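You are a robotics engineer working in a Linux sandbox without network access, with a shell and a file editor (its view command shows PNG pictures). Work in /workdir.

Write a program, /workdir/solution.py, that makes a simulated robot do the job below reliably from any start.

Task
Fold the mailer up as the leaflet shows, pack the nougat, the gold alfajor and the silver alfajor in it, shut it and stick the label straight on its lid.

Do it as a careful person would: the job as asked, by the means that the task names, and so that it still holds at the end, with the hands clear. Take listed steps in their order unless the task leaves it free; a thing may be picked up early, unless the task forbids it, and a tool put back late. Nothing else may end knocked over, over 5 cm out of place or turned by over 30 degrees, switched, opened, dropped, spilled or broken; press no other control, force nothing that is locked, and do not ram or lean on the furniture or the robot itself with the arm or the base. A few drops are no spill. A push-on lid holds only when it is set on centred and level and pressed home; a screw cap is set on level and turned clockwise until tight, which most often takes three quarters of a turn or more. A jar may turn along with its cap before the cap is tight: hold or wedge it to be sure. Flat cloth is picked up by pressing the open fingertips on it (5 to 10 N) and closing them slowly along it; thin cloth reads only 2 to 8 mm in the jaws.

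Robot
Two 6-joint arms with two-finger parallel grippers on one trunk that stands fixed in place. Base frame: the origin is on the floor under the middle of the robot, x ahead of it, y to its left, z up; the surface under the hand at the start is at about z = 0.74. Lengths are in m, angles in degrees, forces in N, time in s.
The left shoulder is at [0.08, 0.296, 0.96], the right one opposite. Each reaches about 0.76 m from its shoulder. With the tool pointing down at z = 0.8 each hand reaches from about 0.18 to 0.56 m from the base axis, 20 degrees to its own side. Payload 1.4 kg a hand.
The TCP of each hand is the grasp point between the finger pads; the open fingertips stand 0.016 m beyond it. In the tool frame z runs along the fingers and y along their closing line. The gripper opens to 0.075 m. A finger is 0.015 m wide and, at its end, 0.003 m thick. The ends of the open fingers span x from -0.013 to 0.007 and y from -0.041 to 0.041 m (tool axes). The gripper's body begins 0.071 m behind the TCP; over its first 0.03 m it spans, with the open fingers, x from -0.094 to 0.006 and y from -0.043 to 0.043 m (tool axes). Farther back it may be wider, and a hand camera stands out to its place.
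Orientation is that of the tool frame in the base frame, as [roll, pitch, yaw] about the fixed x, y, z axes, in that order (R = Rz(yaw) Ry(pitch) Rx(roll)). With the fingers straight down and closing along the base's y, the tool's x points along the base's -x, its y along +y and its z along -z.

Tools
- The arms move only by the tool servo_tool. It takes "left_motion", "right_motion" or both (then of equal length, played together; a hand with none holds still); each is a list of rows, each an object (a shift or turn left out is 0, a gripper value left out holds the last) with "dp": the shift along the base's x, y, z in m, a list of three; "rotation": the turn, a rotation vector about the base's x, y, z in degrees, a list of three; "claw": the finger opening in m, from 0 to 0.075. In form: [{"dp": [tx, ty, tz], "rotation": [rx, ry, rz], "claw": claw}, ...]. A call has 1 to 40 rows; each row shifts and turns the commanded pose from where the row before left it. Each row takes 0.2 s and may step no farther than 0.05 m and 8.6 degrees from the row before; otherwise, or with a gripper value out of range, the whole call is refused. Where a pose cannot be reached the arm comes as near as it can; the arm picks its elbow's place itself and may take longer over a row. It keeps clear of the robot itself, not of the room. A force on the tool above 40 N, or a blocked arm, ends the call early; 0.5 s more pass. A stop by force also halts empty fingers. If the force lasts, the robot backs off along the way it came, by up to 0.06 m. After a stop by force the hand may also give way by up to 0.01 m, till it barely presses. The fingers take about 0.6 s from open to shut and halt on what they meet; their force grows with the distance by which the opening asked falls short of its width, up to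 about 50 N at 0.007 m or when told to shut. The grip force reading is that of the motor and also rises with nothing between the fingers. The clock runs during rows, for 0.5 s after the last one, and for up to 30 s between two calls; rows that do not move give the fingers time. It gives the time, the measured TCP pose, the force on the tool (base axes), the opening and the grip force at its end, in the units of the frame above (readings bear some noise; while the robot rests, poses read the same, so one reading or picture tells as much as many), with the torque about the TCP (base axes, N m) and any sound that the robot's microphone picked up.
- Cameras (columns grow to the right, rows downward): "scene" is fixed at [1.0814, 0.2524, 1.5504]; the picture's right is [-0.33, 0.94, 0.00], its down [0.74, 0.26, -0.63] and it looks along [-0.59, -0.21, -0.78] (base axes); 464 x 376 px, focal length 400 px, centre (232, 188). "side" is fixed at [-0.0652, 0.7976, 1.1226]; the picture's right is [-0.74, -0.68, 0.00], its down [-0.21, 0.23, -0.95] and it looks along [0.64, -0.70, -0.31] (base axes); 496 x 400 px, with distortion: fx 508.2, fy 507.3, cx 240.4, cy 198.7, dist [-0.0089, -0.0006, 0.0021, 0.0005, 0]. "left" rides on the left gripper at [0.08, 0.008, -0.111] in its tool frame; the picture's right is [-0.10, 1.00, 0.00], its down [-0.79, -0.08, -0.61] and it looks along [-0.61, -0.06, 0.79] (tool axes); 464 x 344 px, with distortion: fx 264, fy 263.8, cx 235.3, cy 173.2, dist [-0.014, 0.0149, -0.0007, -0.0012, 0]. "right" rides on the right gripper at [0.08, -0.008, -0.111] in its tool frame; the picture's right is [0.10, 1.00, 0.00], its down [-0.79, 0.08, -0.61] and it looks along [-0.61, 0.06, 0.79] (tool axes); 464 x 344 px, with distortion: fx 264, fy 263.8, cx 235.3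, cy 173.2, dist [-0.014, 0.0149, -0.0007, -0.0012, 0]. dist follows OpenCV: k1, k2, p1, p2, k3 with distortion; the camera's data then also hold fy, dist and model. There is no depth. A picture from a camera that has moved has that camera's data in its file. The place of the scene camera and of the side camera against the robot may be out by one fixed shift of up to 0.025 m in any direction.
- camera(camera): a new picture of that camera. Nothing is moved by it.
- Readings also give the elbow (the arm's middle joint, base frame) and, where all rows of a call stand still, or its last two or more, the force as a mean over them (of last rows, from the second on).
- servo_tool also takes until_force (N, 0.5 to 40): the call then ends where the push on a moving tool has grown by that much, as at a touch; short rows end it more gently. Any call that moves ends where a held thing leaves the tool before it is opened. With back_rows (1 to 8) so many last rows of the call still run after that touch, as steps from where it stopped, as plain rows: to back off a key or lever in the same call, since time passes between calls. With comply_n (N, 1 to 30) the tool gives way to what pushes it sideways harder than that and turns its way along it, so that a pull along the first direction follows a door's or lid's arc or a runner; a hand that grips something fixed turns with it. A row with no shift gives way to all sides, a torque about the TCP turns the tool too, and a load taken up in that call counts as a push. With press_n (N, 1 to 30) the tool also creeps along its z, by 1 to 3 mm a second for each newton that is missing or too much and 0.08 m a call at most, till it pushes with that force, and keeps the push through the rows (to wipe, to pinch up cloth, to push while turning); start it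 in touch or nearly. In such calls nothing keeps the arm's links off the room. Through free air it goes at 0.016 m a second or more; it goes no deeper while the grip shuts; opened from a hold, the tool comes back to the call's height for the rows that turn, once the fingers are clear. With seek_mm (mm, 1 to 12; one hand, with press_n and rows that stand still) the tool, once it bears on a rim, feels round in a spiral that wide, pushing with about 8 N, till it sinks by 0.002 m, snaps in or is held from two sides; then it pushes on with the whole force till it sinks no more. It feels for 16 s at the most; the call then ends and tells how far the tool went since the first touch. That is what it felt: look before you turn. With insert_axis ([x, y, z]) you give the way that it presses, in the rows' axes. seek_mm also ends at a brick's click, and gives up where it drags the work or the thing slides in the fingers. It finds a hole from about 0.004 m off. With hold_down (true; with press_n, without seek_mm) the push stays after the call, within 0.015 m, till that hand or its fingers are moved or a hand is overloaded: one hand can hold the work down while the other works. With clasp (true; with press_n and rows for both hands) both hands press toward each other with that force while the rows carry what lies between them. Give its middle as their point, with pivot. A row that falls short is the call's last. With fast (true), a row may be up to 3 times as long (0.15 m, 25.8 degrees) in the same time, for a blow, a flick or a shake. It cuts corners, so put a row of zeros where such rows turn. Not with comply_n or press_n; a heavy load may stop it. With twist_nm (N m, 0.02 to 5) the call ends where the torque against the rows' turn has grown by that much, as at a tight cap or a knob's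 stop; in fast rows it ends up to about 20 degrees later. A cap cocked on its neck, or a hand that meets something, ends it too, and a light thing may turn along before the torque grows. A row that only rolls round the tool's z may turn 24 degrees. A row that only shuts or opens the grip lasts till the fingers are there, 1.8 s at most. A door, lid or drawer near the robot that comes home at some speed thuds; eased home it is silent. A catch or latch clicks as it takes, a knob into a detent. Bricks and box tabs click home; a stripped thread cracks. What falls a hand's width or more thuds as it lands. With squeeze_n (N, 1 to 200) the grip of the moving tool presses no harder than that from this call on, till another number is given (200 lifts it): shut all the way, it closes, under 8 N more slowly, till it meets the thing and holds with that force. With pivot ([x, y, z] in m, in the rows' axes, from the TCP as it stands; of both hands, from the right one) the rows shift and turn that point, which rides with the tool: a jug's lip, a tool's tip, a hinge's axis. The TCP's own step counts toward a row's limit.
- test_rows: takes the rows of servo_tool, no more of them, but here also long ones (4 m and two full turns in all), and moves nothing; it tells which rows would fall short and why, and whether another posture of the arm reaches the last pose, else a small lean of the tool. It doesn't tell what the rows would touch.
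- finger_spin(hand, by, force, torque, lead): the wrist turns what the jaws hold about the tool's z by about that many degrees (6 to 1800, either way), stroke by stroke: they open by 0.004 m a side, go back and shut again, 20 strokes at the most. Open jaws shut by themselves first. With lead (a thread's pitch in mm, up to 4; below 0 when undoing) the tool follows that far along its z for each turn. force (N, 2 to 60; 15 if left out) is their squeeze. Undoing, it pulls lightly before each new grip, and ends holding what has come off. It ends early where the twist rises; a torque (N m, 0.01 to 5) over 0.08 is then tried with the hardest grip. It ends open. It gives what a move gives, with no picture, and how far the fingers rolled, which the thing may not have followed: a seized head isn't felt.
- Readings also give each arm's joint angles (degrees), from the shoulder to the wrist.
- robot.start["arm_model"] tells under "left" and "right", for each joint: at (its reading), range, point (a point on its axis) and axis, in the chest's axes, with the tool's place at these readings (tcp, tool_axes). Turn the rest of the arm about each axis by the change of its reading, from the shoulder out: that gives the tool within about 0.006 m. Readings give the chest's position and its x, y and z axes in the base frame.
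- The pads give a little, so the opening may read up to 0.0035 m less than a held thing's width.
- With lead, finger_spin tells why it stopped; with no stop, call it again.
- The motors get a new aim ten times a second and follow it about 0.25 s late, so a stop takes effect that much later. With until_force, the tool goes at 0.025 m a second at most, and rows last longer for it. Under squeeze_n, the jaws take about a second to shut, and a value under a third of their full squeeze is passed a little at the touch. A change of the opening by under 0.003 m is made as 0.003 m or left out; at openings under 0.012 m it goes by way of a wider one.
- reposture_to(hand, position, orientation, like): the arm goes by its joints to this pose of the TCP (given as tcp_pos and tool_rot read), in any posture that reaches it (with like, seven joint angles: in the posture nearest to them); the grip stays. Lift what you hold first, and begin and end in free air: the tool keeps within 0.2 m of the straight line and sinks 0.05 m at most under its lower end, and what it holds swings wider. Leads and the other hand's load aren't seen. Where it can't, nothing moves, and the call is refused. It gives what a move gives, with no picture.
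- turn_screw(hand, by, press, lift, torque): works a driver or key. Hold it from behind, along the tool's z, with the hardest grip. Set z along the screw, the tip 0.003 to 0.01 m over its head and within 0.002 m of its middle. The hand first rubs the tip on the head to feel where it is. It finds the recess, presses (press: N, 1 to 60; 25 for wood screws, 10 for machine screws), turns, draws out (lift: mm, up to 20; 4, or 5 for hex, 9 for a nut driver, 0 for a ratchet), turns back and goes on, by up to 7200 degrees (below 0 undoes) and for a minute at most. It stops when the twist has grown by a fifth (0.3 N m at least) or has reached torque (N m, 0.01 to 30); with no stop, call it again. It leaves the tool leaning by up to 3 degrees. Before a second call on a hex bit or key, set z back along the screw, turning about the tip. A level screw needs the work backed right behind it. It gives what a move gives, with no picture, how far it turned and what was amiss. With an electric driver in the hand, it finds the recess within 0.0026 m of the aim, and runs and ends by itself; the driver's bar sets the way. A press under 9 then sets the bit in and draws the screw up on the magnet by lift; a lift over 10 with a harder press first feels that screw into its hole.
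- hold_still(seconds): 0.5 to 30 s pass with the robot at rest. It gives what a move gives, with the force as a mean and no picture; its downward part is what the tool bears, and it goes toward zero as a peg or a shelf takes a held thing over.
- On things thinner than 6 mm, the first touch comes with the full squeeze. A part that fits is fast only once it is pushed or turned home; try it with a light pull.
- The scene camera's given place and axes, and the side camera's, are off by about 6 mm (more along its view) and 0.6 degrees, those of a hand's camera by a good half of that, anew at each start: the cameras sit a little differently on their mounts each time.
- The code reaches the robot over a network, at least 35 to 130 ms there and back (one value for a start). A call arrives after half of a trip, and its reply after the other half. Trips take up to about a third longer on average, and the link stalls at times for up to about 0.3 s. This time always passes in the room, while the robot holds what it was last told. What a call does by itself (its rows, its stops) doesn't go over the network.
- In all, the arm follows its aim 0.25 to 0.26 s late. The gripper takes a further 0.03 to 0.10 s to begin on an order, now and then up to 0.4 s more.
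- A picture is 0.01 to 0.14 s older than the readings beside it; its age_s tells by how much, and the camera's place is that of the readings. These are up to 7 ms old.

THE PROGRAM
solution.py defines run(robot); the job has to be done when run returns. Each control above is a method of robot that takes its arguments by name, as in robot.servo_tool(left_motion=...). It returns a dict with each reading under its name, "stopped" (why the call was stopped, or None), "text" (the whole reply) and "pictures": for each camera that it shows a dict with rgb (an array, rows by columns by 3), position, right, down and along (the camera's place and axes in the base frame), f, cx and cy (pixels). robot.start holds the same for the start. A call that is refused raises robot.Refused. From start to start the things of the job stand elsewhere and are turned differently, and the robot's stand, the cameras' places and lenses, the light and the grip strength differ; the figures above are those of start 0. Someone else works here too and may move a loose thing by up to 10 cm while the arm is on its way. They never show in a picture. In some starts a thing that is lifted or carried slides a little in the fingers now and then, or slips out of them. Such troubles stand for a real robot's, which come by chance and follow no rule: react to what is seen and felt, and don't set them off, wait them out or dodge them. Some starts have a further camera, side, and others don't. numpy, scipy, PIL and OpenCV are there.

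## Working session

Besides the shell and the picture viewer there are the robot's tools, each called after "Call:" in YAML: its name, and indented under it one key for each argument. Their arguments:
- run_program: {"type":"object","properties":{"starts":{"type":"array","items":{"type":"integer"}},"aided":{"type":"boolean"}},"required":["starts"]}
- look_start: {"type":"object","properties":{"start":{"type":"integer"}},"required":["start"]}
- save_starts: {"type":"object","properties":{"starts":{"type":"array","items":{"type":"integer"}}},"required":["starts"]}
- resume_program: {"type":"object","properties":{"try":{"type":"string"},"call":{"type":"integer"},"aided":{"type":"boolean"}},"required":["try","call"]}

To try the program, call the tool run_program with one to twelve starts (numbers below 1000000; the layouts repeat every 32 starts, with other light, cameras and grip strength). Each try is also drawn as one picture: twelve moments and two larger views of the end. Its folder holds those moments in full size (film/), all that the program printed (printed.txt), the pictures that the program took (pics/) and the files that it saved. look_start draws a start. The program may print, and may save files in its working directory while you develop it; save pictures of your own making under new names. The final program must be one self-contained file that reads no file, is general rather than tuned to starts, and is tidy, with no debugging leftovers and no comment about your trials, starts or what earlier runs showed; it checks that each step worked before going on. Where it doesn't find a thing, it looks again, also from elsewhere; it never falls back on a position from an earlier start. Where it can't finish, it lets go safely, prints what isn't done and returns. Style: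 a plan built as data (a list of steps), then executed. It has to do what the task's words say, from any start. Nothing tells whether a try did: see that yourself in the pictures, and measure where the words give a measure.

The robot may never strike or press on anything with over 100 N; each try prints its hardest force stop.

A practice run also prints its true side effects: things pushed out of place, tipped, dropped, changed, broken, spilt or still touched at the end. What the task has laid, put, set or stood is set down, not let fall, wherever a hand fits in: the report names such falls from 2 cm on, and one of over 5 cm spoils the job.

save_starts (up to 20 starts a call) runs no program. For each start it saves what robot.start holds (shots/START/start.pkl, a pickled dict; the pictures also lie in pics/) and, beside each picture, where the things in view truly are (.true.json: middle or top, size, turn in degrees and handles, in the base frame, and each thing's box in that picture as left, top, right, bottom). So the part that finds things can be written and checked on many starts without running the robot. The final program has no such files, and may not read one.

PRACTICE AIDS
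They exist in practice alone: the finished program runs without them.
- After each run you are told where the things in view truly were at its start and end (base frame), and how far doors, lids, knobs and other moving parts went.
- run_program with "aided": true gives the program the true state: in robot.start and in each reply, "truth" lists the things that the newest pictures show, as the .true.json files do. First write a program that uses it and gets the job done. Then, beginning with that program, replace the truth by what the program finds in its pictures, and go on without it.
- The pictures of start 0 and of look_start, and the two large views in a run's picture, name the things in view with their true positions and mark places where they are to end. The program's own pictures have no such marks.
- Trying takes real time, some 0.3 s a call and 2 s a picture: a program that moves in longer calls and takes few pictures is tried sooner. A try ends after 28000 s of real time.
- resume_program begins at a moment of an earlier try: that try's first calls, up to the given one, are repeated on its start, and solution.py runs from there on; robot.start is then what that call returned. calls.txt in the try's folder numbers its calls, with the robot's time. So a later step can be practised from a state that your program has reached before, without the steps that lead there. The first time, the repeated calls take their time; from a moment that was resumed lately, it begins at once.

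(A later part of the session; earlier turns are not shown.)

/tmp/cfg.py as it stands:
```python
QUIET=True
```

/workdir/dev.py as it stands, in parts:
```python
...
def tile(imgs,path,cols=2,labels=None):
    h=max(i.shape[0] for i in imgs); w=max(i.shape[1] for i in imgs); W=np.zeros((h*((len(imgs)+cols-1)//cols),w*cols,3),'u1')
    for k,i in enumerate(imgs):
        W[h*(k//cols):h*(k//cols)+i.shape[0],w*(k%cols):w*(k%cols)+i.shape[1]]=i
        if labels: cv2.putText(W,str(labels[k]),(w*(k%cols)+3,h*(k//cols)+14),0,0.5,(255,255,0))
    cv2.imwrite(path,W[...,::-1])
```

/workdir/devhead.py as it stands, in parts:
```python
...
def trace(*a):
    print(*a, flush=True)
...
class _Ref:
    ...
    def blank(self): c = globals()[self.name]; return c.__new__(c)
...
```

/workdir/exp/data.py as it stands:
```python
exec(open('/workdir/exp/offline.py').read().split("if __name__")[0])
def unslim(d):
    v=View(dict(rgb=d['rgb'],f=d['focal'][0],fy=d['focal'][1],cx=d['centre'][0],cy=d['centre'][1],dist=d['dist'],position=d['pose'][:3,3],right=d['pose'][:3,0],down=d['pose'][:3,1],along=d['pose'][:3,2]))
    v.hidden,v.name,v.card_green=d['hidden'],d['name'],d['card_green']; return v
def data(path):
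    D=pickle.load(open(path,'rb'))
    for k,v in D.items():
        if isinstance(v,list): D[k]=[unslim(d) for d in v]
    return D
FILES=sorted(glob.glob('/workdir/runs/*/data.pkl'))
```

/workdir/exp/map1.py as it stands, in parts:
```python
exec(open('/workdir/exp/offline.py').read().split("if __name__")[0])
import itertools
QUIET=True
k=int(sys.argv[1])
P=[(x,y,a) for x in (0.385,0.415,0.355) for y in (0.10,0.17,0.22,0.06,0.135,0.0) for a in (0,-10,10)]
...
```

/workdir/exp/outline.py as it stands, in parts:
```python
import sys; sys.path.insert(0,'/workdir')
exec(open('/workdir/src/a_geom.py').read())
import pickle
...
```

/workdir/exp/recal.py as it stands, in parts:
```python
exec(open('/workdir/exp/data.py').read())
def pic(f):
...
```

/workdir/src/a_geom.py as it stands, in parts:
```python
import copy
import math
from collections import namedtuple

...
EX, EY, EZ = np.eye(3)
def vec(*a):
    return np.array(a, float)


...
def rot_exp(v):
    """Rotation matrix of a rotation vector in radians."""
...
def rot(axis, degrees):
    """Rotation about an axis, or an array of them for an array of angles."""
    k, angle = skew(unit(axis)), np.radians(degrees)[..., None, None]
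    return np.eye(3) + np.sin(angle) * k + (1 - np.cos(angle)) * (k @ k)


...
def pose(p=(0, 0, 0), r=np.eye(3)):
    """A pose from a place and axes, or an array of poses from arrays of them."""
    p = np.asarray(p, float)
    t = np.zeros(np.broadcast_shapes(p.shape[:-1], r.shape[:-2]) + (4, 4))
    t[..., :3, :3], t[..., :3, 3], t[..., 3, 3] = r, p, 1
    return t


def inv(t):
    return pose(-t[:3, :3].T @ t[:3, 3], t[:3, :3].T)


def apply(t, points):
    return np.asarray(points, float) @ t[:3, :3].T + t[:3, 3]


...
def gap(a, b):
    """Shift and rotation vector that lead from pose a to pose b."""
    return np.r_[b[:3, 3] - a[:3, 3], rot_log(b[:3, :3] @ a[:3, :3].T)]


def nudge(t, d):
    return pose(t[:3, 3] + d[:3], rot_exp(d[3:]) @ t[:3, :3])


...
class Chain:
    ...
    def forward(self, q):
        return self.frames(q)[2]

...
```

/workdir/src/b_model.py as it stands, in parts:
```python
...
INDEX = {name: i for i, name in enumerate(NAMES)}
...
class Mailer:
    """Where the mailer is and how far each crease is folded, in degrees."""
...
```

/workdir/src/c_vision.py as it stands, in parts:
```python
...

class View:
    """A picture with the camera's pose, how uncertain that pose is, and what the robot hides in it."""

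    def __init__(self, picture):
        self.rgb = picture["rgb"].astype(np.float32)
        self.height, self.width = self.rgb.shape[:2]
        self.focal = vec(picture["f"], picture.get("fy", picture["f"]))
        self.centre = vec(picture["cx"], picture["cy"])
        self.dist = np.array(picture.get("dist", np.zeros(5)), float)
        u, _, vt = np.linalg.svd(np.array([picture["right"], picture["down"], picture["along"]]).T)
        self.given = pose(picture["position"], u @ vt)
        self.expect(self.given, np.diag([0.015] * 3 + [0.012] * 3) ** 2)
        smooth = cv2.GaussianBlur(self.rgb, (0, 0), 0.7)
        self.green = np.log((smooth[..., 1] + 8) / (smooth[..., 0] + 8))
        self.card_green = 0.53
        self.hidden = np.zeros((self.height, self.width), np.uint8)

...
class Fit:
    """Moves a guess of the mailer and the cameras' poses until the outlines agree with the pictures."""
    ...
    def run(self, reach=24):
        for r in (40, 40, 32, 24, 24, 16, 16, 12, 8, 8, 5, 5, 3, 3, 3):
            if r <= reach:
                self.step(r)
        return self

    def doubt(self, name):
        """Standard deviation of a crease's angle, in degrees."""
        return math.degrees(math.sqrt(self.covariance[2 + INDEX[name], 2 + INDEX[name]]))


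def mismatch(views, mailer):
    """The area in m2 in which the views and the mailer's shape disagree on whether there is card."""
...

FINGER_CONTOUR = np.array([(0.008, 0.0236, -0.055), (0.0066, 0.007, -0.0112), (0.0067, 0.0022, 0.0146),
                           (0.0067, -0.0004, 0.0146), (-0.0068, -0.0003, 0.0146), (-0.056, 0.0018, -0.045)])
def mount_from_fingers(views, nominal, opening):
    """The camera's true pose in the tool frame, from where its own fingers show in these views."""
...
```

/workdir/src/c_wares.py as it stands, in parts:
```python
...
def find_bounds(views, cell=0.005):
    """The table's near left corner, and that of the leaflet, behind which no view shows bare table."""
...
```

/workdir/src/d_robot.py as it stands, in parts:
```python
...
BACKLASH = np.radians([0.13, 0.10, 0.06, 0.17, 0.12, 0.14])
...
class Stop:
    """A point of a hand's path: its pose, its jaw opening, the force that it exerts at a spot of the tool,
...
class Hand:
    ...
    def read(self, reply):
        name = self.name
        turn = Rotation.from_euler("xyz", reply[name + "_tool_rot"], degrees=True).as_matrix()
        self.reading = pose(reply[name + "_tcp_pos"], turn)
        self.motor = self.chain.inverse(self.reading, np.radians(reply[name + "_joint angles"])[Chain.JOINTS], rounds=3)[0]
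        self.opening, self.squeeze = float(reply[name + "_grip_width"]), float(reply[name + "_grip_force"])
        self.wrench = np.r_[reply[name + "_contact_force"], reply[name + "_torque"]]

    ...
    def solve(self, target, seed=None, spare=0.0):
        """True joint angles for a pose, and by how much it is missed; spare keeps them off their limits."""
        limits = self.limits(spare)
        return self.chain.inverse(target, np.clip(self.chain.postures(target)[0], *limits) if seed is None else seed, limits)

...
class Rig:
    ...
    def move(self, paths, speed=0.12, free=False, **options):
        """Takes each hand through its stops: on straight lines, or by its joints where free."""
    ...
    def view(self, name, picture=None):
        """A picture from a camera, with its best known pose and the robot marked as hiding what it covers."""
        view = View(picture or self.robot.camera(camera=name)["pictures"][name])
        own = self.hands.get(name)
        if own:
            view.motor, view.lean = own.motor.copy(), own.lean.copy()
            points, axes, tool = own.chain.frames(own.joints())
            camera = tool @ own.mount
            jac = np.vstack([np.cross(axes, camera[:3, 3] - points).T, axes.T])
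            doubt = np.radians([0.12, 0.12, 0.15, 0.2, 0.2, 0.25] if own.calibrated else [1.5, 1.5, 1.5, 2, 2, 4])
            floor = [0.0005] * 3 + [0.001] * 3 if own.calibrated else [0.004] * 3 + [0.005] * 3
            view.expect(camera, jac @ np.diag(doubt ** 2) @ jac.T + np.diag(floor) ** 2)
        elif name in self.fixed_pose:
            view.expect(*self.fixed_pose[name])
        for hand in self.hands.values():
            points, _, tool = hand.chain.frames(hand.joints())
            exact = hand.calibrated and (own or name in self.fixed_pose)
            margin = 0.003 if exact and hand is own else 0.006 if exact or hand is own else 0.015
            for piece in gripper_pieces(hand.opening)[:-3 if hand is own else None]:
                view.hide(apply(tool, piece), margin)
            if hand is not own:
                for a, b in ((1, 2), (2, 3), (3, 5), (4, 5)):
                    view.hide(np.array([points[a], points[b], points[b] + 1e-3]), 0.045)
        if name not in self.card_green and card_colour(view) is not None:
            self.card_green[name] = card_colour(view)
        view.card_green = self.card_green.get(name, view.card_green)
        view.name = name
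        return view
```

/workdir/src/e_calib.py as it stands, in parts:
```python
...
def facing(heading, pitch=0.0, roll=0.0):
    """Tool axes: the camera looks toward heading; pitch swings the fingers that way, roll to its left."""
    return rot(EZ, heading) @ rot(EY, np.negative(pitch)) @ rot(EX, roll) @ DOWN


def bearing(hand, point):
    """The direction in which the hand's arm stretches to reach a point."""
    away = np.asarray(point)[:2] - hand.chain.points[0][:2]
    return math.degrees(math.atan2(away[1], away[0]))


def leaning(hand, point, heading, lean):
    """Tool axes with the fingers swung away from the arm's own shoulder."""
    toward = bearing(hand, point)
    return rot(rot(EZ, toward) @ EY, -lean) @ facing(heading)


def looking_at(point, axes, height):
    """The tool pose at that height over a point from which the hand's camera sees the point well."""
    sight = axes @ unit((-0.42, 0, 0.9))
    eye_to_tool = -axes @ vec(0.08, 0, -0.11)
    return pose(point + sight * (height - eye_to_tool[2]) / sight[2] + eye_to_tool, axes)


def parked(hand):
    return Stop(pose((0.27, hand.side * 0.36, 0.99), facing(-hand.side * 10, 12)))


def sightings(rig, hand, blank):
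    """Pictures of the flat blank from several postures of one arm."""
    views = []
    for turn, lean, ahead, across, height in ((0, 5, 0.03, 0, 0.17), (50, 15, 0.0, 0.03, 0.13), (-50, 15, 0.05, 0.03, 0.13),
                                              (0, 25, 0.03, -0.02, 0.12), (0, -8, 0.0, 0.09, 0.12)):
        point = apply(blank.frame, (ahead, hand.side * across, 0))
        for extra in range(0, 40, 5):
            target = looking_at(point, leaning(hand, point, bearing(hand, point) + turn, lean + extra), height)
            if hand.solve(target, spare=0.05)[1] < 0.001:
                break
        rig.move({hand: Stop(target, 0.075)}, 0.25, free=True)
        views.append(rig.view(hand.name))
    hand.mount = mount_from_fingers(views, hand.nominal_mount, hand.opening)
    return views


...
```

```bash
cd /workdir; cat src/b_model.py | sed -n 1,110p; sed -n 1,58p devhead.py; cat go.sh
```

```text
# ---------------------------------------------------------------- the mailer's shape
# Its frame: origin in the middle of the base, x toward the lid, y to the left, z up.

CARD = 0.003
HALF_DEPTH, HALF_WIDTH, HEIGHT = 0.054, 0.0833, 0.0727
LID_HINGE, FLAP_HINGE = HALF_DEPTH + HEIGHT, 0.2311
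SIDES = {"left": 1, "right": -1}


def blank_panels():
    """Each panel of the flat blank: parent, a point of its crease, the way it extends, outline."""

    def mirrored(half):
        return half + [(u, -v) for u, v in reversed(half) if v]

    slot = [(0.0175, 0.074), (0.0395, 0.074), (0.0395, 0.0785), (0.0175, 0.0785)]
    ear = [(0.0565, 0.080), (0.1245, 0.080), (0.1228, 0.105), (0.110, 0.1288), (0.061, 0.1288), (0.0572, 0.125)]
    inner = [(0.052, 0.1631), (0.0505, 0.2335), (0.038, 0.2335), (0.037, 0.2375), (0.020, 0.2375), (0.019, 0.2335)]
    wing = [(0.128, 0.0723), (0.226, 0.0723), (0.203, 0.135), (0.173, 0.135), (0.160, 0.126), (0.148, 0.114),
            (0.139, 0.102), (0.133, 0.090)]
    panels = {
        "base": (None, (0, 0), (1, 0), mirrored([(-HALF_DEPTH, HALF_WIDTH), (HALF_DEPTH, HALF_WIDTH)])),
        "front": ("base", (-HALF_DEPTH, 0), (-1, 0), mirrored(
            [(-0.1155, 0), (-0.1185, 0.0078), (-0.1264, 0.011), (-0.1264, 0.080), (-HALF_DEPTH, 0.080)])),
        "back": ("base", (HALF_DEPTH, 0), (1, 0), mirrored([(HALF_DEPTH, 0.080), (LID_HINGE, 0.080)])),
        "lid": ("back", (LID_HINGE, 0), (1, 0), mirrored([(LID_HINGE, 0.0723), (FLAP_HINGE, 0.0723)])),
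        "flap": ("lid", (FLAP_HINGE, 0), (1, 0), mirrored(
            [(FLAP_HINGE, 0.0665), (0.278, 0.0665), (0.288, 0.0638), (0.295, 0.0565), (0.2977, 0.0465)])),
    }
    holes = []
    for side, s in SIDES.items():
        parts = {
            "front ear": ("front", 0.080, [(-u, v) for u, v in ear]),
            "back ear": ("back", 0.080, ear),
            "outer": ("base", HALF_WIDTH, [(-0.0555, HALF_WIDTH), (0.0555, HALF_WIDTH), (0.0555, 0.1563), (-0.0555, 0.1563)]),
            "top": (side + " outer", 0.1563, [(-0.052, 0.1563), (0.052, 0.1563), (0.052, 0.1631), (-0.052, 0.1631)]),
            "inner": (side + " top", 0.1631, inner + [(-u, v) for u, v in reversed(inner)]),
            "wing": ("lid", 0.0723, wing),
        }
        for part, (parent, crease, outline) in parts.items():
            panels[side + " " + part] = (parent, (0, s * crease), (0, s), [(u, s * v) for u, v in outline])
        holes += [[(k * u, s * v) for u, v in slot] for k in (1, -1)]
    return panels, holes


PANELS, SLOTS = blank_panels()
NAMES = list(PANELS)
INDEX = {name: i for i, name in enumerate(NAMES)}
PARENT = [INDEX.get(PANELS[n][0], -1) for n in NAMES]
OUTLINES = [np.array([corner + (0,) for corner in PANELS[n][3]], float) for n in NAMES]
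CREASE_POINT = np.array([PANELS[n][1] + (0,) for n in NAMES], float)
CREASE_AXIS = np.array([np.cross(PANELS[n][2] + (0,), EZ) for n in NAMES])


def carried_by():
    """[i, j] tells whether folding crease j moves panel i."""
    table = np.zeros((len(NAMES), len(NAMES)), bool)
    for i in range(len(NAMES)):
        j = i
        while j > 0:
            table[i, j] = True
            j = PARENT[j]
    return table


CARRIED = carried_by()
MAP_ORIGIN, MAP_STEP = vec(-0.135, -0.245), 0.0005


def panel_map():
    """The flat blank as a raster of panel numbers, -1 beside it."""
    image = np.full((981, 881), 255, np.uint8)
    for value, outline in [(i, PANELS[n][3]) for i, n in enumerate(NAMES)] + [(255, s) for s in SLOTS]:
        cv2.fillPoly(image, [np.round((np.array(outline) - MAP_ORIGIN) / MAP_STEP * 8).astype(np.int32)], value, shift=3)
    return image.astype(np.int8)


PANEL_MAP = panel_map()


def outline_samples(step=0.004):
    """Points along every panel's outline: panel number, point and outward normal in the flat blank."""
    owner, points, normals = [], [], []
    for i, outline, inward in [(i, PANELS[n][3], 1) for i, n in enumerate(NAMES)] + [(0, s, -1) for s in SLOTS]:
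        corners = np.array(outline)
        following = np.roll(corners, -1, 0)
        sense = inward * np.sign(np.sum(corners[:, 0] * following[:, 1] - corners[:, 1] * following[:, 0]))
        for a, b in zip(corners, following):
            count = int(np.linalg.norm(b - a) / step)
            along = unit(b - a)
            for k in range(count):
                owner.append(i)
                points.append([*(a + (b - a) * (k + 0.5) / count), 0])
                normals.append([sense * along[1], -sense * along[0], 0])
    return np.array(owner), np.array(points), np.array(normals)


EDGE_OWNER, EDGE_POINT, EDGE_NORMAL = outline_samples()


class Mailer:
    """Where the mailer is and how far each crease is folded, in degrees."""

    def __init__(self, frame, angles=None):
        self.frame = frame
        self.angles = np.zeros(len(NAMES)) if angles is None else np.array(angles, float)

    def __getitem__(self, name):

# ---- development only
import pickle, os, time, json
np.set_printoptions(precision=4, suppress=True, linewidth=200)
T0 = time.time(); SPENT={'t':0}
def trace(*a):
    print(*a, flush=True)
class Counted:
    """robot proxy which counts the calls"""
    def __init__(self, robot, n=0):
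        self.r, self.n, self.start, self.Refused, self.truth, self.sounds = robot, n, robot.start, robot.Refused, {}, []
        self.note(robot.start)
    def note(self, rep):
        for t in rep.get('truth', []) or []: self.truth[t['name']] = t
        self.fresh = {t['name']: t for t in rep.get('truth', []) or []}
    def __getattr__(self, k):
        if k.startswith('__'): raise AttributeError(k)
        def f(**kw):
            t=time.time(); rep = getattr(self.r, k)(**kw); self.n += 1; self.note(rep); e=SPENT.setdefault(k,[0,0,0,0]); e[0]+=1; e[1]+=time.time()-t; e[2]+=len(rep.get('pictures') or {}); e[3]+=rep.get('time',0) and rep['time']-SPENT['t']; SPENT['t']=rep.get('time',SPENT['t'])
            for line in rep['text'].split('\n'):
                if not line.startswith(('time', 'left_', 'right_', 'chest', 'left joints', 'right joints', 'taken', 'truth', 'stops so far')) and k != 'camera':
                    trace('   [%d %s] %s' % (self.n, k, line[:220]))
            return rep
        return f
def save(obj, tag):
    while os.path.exists('state_%s.pkl' % tag): tag += 'x'
    rig = obj if isinstance(obj, Rig) else obj.rig
    r = rig.robot; rig.robot = None
    d = {'obj': obj, 'n': r.n, 'truth': r.truth}
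    import copyreg, io
    class P(pickle.Pickler):
        def reducer_override(self, o):
            if type(o).__name__ in DEVCLASSES and not isinstance(o, type):
                return (getattr, (_Ref(type(o).__name__), 'blank'), o.__dict__)
            if isinstance(o, _Ref): return (__import__('operator').itemgetter(0), ([o],))
            return NotImplemented
        def persistent_id(self, o):
            return o.name if isinstance(o, _Ref) else None
    P(open('state_%s.pkl' % tag, 'wb')).dump(d); rig.robot = r
    trace('== saved', tag, 'call', r.n, 'sim %.0f' % rig.reply['time'], 'real %.0f' % (time.time() - T0), {k:np.round(v).astype(int).tolist() for k,v in SPENT.items() if k!='t'})
DEVCLASSES = ('Rig', 'Hand', 'Chain', 'Mailer', 'View', 'Job', 'Thing', 'Fit')
class _Ref:
    def __init__(self, name): self.name = name
    @property
    def blank(self): c = globals()[self.name]; return c.__new__(c)
def load_state(path):
    class U(pickle.Unpickler):
        def persistent_load(self, name): return _Ref(name)
    return U(open(path, 'rb')).load()
def load(robot, path):
    d = load_state(path); obj = d['obj']; rig = obj if isinstance(obj, Rig) else obj.rig
    rig.robot = Counted(robot, d['n']); rig.robot.truth = {**d['truth'], **rig.robot.truth}
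    for h in rig.hands.values():
        if not hasattr(h,'touch'): h.touch=()
        if not hasattr(h,'load'): h.load=np.r_[h.force,0,0,0]
    if getattr(obj,'kept',0) is None: obj.kept=[]
    if not hasattr(rig,'clicks'): rig.clicks=0
    for h in rig.hands.values():
#!/bin/bash
# go.sh UNTIL [RUN STATE] : build the driver
cd /workdir
if [ -z "$2" ]; then echo "FROM=None; UNTIL=$1" > /tmp/cfg.py; else echo "FROM=('$2','$3'); UNTIL=$1" > /tmp/cfg.py; grep -H "== saved $3 " runs/$2_start*/printed.txt; fi
echo "$EXTRA" >> /tmp/cfg.py
./build.sh exp/steps.py /tmp/cfg.py exp/drive.py
```

```bash
cd /workdir; python3 - <<'E'
s=open('src/e_calib.py').read()
a=s.index('def sightings(')
s=s[:a]+'''# Where the left hand goes to look over the table, the right one opposite: x, y, z, heading, pitch, roll.
LOOKOUTS = [(0.31, 0.19, 1.05, 80, -10, -15), (0.45, 0.22, 1.08, -50, 15, 20), (0.36, 0.37, 1.06, -70, -10, 20),
            (0.37, 0.47, 1.08, -60, 0, 20), (0.31, 0.49, 1.05, -60, 0, 15)]


def survey(rig, hands):
    """Pictures of the whole table, from the fixed camera and from these hands, which are parked before and after."""
    views = [rig.view(rig.fixed[0])]
    for x, y, z, heading, pitch, roll in LOOKOUTS:
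        rig.move({hand: Stop(pose((x, hand.side * y, z), facing(hand.side * heading, pitch, hand.side * roll)), 0.0) for hand in hands}, 0.25, free=True)
        views += [rig.view(hand.name) for hand in hands]
    rig.move({hand: parked(hand) for hand in hands}, 0.25, free=True)
    return views


def sightings(rig, hand, blank):
    """Pictures of the flat blank from several postures of one arm, each located against the blank, with the weight of that pose."""
    views, hand.calibrated = [], False
    for turn, lean, ahead, across, height in ((0, 5, 0.03, 0, 0.17), (50, 15, 0.0, 0.03, 0.13), (-50, 15, 0.05, 0.03, 0.13),
                                              (0, 25, 0.03, -0.02, 0.12), (0, -8, 0.0, 0.09, 0.12)):
        point = apply(blank.frame, (ahead, hand.side * across, 0))
        for extra in range(0, 45, 3):
            target = looking_at(point, leaning(hand, point, bearing(hand, point) + turn, lean + extra), height)
            joints, miss = hand.solve(target, spare=0.05)
            if miss < 0.001 and joints[2] > math.radians(38):
                break
            point = point - rot(EZ, bearing(hand, point)) @ EX * 0.006
        rig.move({hand: Stop(target, 0.075)}, 0.25, free=True)
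        views.append(rig.view(hand.name))
    hand.mount = mount_from_fingers(views, hand.nominal_mount, hand.opening)
    fits, floor = [Fit([view], blank).run(40) for view in views], np.diag([0.0004] * 3 + [0.0015] * 3) ** 2
    trace(hand.name, [fit.agreement[0] for fit in fits])  #dev
    return [(view, np.linalg.cholesky(np.linalg.inv(fit.covariance[-6:, -6:] + floor)).T)
            for view, fit in zip(views, fits) if fit.agreement[0][0] > 80 and fit.share() > 0.7]


def solve_offsets(rig, rounds):
    """From rounds of sightings, each with the blank's frame: each hand's joint offsets and change of mount, the last round's true frame, and the misfit."""
    spread = np.r_[np.tile(np.r_[np.radians([1.5, 1.0, 1.0, 1.5, 1.5, 3.5]), [0.0004] * 3, [0.002] * 3], 2), np.tile([0.05, 0.05, 0.0005, 0.2], len(rounds))]

    def parts(x):
        hands = {hand: (own[:6], pose(own[6:9], rot_exp(own[9:]))) for hand, own in zip(rig.hands.values(), x[:24].reshape(2, 12))}
        return hands, [nudge(frame, vec(*own[:3], 0, 0, own[3])) for (frame, _), own in zip(rounds, x[24:].reshape(-1, 4))]

    def misses(x):
        hands, frames = parts(x)
        out = []
        for placed, (frame, seen) in zip(frames, rounds):
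            for view, weight in seen:
                hand = rig.hands[view.name]
                offset, change = hands[hand]
                camera = hand.chain.forward(view.motor + offset - BACKLASH * view.lean) @ hand.mount @ change
                out.append(weight @ gap(camera, placed @ inv(frame) @ view.pose))
        return np.concatenate(out + [x / spread])

    result = least_squares(misses, np.zeros(len(spread)), x_scale=spread, loss="soft_l1", f_scale=2)
    hands, frames = parts(result.x)
    misfits = np.sqrt(np.mean(result.fun[:-len(spread)].reshape(-1, 6) ** 2, 1))
    trace("calibration", misfits.round(1), np.degrees(result.x[:6]).round(1), np.degrees(result.x[12:18]).round(1), result.x[24:])  #dev
    return hands, frames[-1], float(np.percentile(misfits, 75))
'''
open('src/e_calib.py','w').write(s)

s=open('src/c_vision.py').read()
s=s.replace('''    def doubt(self, name):
        """Standard deviation of a crease's angle, in degrees."""
        return math.degrees(math.sqrt(self.covariance[2 + INDEX[name], 2 + INDEX[name]]))
''','''    def share(self):
        """How much of the outline that should show is where it should be."""
        agreeing, expected = np.sum(self.agreement, 0)
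        return agreeing / (expected + 10)
''')
s=s.replace('''FINGER_CONTOUR = ''','''def relocated(views, mailer):
    """The mailer, moved over the table in ever smaller steps for as long as that makes it match the views better."""
    least = mismatch(views, mailer)
    for size in [1.0] * 5 + [0.5] * 4 + [0.25] * 4 + [0.12] * 3:
        around = [Mailer(nudge(mailer.frame, step * size * vec(0.04, 0.04, 0, 0, 0, 0.25)), mailer.angles)
                  for step in itertools.product((-1, 0, 1), (-1, 0, 1), (0,), (0,), (0,), (-1, 0, 1)) if 0 < np.abs(step).sum() < 3 for step in [np.array(step)]]
        areas = [mismatch(views, shape) for shape in around]
        if min(areas) < least:
            least, mailer = min(areas), around[np.argmin(areas)]
    return mailer


FINGER_CONTOUR = ''',1)
s=s.replace('''        around = [Mailer(nudge(mailer.frame, step * size * vec(0.04, 0.04, 0, 0, 0, 0.25)), mailer.angles)
                  for step in itertools.product((-1, 0, 1), (-1, 0, 1), (0,), (0,), (0,), (-1, 0, 1)) if 0 < np.abs(step).sum() < 3 for step in [np.array(step)]]
''','''        around = [Mailer(nudge(mailer.frame, size * vec(0.04 * x, 0.04 * y, 0, 0, 0, 0.25 * turn)), mailer.angles)
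                  for x, y, turn in itertools.product((-1, 0, 1), repeat=3) if 0 < abs(x) + abs(y) + abs(turn) < 3]
''')
s=s.replace('''    @property
    def teal(self):
        """About 1 on the card, 0 on grey things and below 0 on wood."""
        return 1 + (self.green - np.float32(self.card_green)) / np.float32(0.5)
''','''    def judge_by(self, card_green):
        """Sets the teal to be about 1 on the card, 0 on grey things and below 0 on wood."""
        self.teal = 1 + (self.green - np.float32(card_green)) / np.float32(0.5)
''').replace("        self.card_green = 0.53\n","        self.judge_by(CARD_GREEN)\n").replace('''class View:''','''CARD_GREEN = 0.53


class View:''')
open('src/c_vision.py','w').write(s)
s=open('src/d_robot.py').read()
s=s.replace("view.card_green = self.card_green.get(name, view.card_green)","view.judge_by(self.card_green.get(name, CARD_GREEN))")
open('src/d_robot.py','w').write(s)
s=open('src/a_geom.py').read(); s=s.replace('import math\n','import itertools\nimport math\n'); open('src/a_geom.py','w').write(s)
s=open('exp/data.py').read(); s=s.replace("v.hidden,v.name,v.card_green=d['hidden'],d['name'],d['card_green']; return v","v.hidden,v.name=d['hidden'],d['name']; v.judge_by(d['card_green']); return v"); open('exp/data.py','w').write(s)
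E
grep -n "doubt(\|support\|card_green" src/*.py devhead.py | cut -c1-120; cat /tmp/map0 /tmp/map1 | sort; cat > /tmp/t5.py <<'E'
exec(open('/workdir/exp/data.py').read())
ims=[];lab=[]
for f in FILES:
    D=data(f); t=time.time(); s=f.split('_')[-1][:8]
    tb,lf=find_bounds([v for k,v in enumerate(D['survey']) if k!=1]); im=cv2.cvtColor((find_bounds.share[::-1,::-1]*255).astype('u1'),cv2.COLOR_GRAY2RGB)
    for c,col in ((tb,(255,0,0)),(lf,(0,255,0))): cv2.drawMarker(im,(int((0.62-c[1])/0.005),int((0.92-c[0])/0.005)),col,0,40)
    ims.append(cv2.resize(im,None,fx=1.3,fy=1.3)); lab.append(s); print(s,tb,lf,D['truth'].get('leaflet',{}).get('centre'),D['truth'].get('leaflet',{}).get('size'))
tile(ims,'/tmp/m.png',5,lab)
E
python3 /tmp/t5.py
```

```text
src/c_vision.py:56:    def judge_by(self, card_green):
src/c_vision.py:58:        self.teal = 1 + (self.green - np.float32(card_green)) / np.float32(0.5)
src/c_vision.py:166:        self.covariance, self.agreement, self.support = None, [], np.zeros(len(NAMES))
src/c_vision.py:182:        self.agreement, self.support = [], np.zeros(len(NAMES))
src/c_vision.py:193:            np.add.at(self.support, owner[close], 1)
src/d_robot.py:135:        self.card_green = {}
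src/d_robot.py:293:        if name not in self.card_green and card_colour(view) is not None:
src/d_robot.py:294:            self.card_green[name] = card_colour(view)
src/d_robot.py:295:        view.judge_by(self.card_green.get(name, CARD_GREEN))
0.39  0.06   0 | 1l:- 2l:- 3l:- 4l:- 5l:1.00 6l:1.71 7l:- 8l:0.79 9r:- 10l:- 11l:- 13r:0.83 15r:- 16l:1.28 48s
0.39  0.06  10 | 1l:- 2l:- 3l:- 4l:- 5l:1.56 6l:1.82 7l:- 8l:1.22 9r:- 10l:- 11l:- 13r:0.83 15r:- 16l:1.23 57s
0.39  0.06 -10 | 1r:- 2r:- 3l:- 4l:- 5l:- 6l:- 7l:- 8l:- 9r:- 10l:- 11l:0.83 13r:1.01 15r:- 16l:1.14 38s
0.39  0.10   0 | 1l:- 2r:- 3l:- 4l:- 5l:- 6l:- 7l:- 8l:- 9r:- 10l:- 11l:- 13r:0.82 15r:- 16l:1.17 78s
0.39  0.10  10 | 1l:- 2l:0.78 3l:- 4l:- 5l:- 6l:- 7l:- 8l:- 9r:- 10l:- 11l:- 13r:0.86 15r:- 16l:1.19 91s
0.39  0.10 -10 | 1r:- 2r:0.77 3l:- 4l:- 5l:- 6l:- 7l:- 8l:- 9r:- 10l:- 11l:0.76 13r:0.93 15r:- 16l:0.97 74s
0.39  0.14   0 | 1l:- 2r:- 3l:- 4l:- 5l:- 6l:- 7l:- 8l:- 9r:- 10l:- 11l:- 13r:0.86 15r:- 16l:1.03 33s
0.39  0.17   0 | 1l:- 2r:- 3l:- 4l:- 5l:- 6l:- 7l:- 8l:- 9r:- 10l:- 11l:- 13r:0.86 15r:- 16l:0.86 73s
0.39  0.17  10 | 1l:- 2l:- 3l:- 4l:- 5l:- 6l:- 7l:- 8l:- 9r:- 10l:- 11l:- 13r:0.82 15r:- 16l:0.95 63s
0.39  0.17 -10 | 1r:- 2r:- 3l:- 4l:- 5l:- 6l:- 7l:- 8l:- 9r:- 10l:- 11l:- 13r:0.87 15r:- 16l:0.82 53s
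0.39  0.22   0 | 1l:- 2l:1.49 3l:- 4l:- 5l:- 6l:- 7l:- 8l:- 9r:- 10l:- 11l:- 13r:0.86 15r:- 16l:0.82 34s
0.39  0.22  10 | 1l:- 2l:- 3l:- 4l:- 5l:- 6l:- 7l:- 8l:- 9r:- 10l:- 11l:- 13r:0.82 15r:- 16l:0.82 34s
0.39  0.22 -10 | 1r:- 2r:0.79 3l:- 4l:- 5l:- 6l:- 7l:- 8l:- 9r:- 10l:- 11l:- 13r:0.87 15r:- 16l:0.82 34s
start104 [0.29 0.4 ] [ 0.695 -0.03 ] None None
start107 [0.19 0.33] [ 0.605 -0.095] [0.669, -0.34, 0.873] [0.42, 0.193, 0.265]
start112 [0.29  0.305] [ 0.725 -0.125] None None
start114 [0.29  0.455] [0.68  0.035] [0.765, -0.171, 0.873] [0.42, 0.193, 0.265]
start115 [0.19  0.415] [ 0.895 -0.325] [0.669, -0.247, 0.873] [0.42, 0.193, 0.265]
start119 [0.18 0.35] [ 0.6  -0.08] [0.669, -0.29, 0.873] [0.42, 0.193, 0.265]
start122 [0.245 0.3  ] [ 0.39  -0.365] [0.724, -0.346, 0.873] [0.42, 0.193, 0.265]
start126 [0.345 0.315] [ 0.55 -0.25] None None
start96/ [0.3 0.5] [0.74  0.065] None None
start98/ [0.34  0.445] [0.735 0.01 ] None None
```

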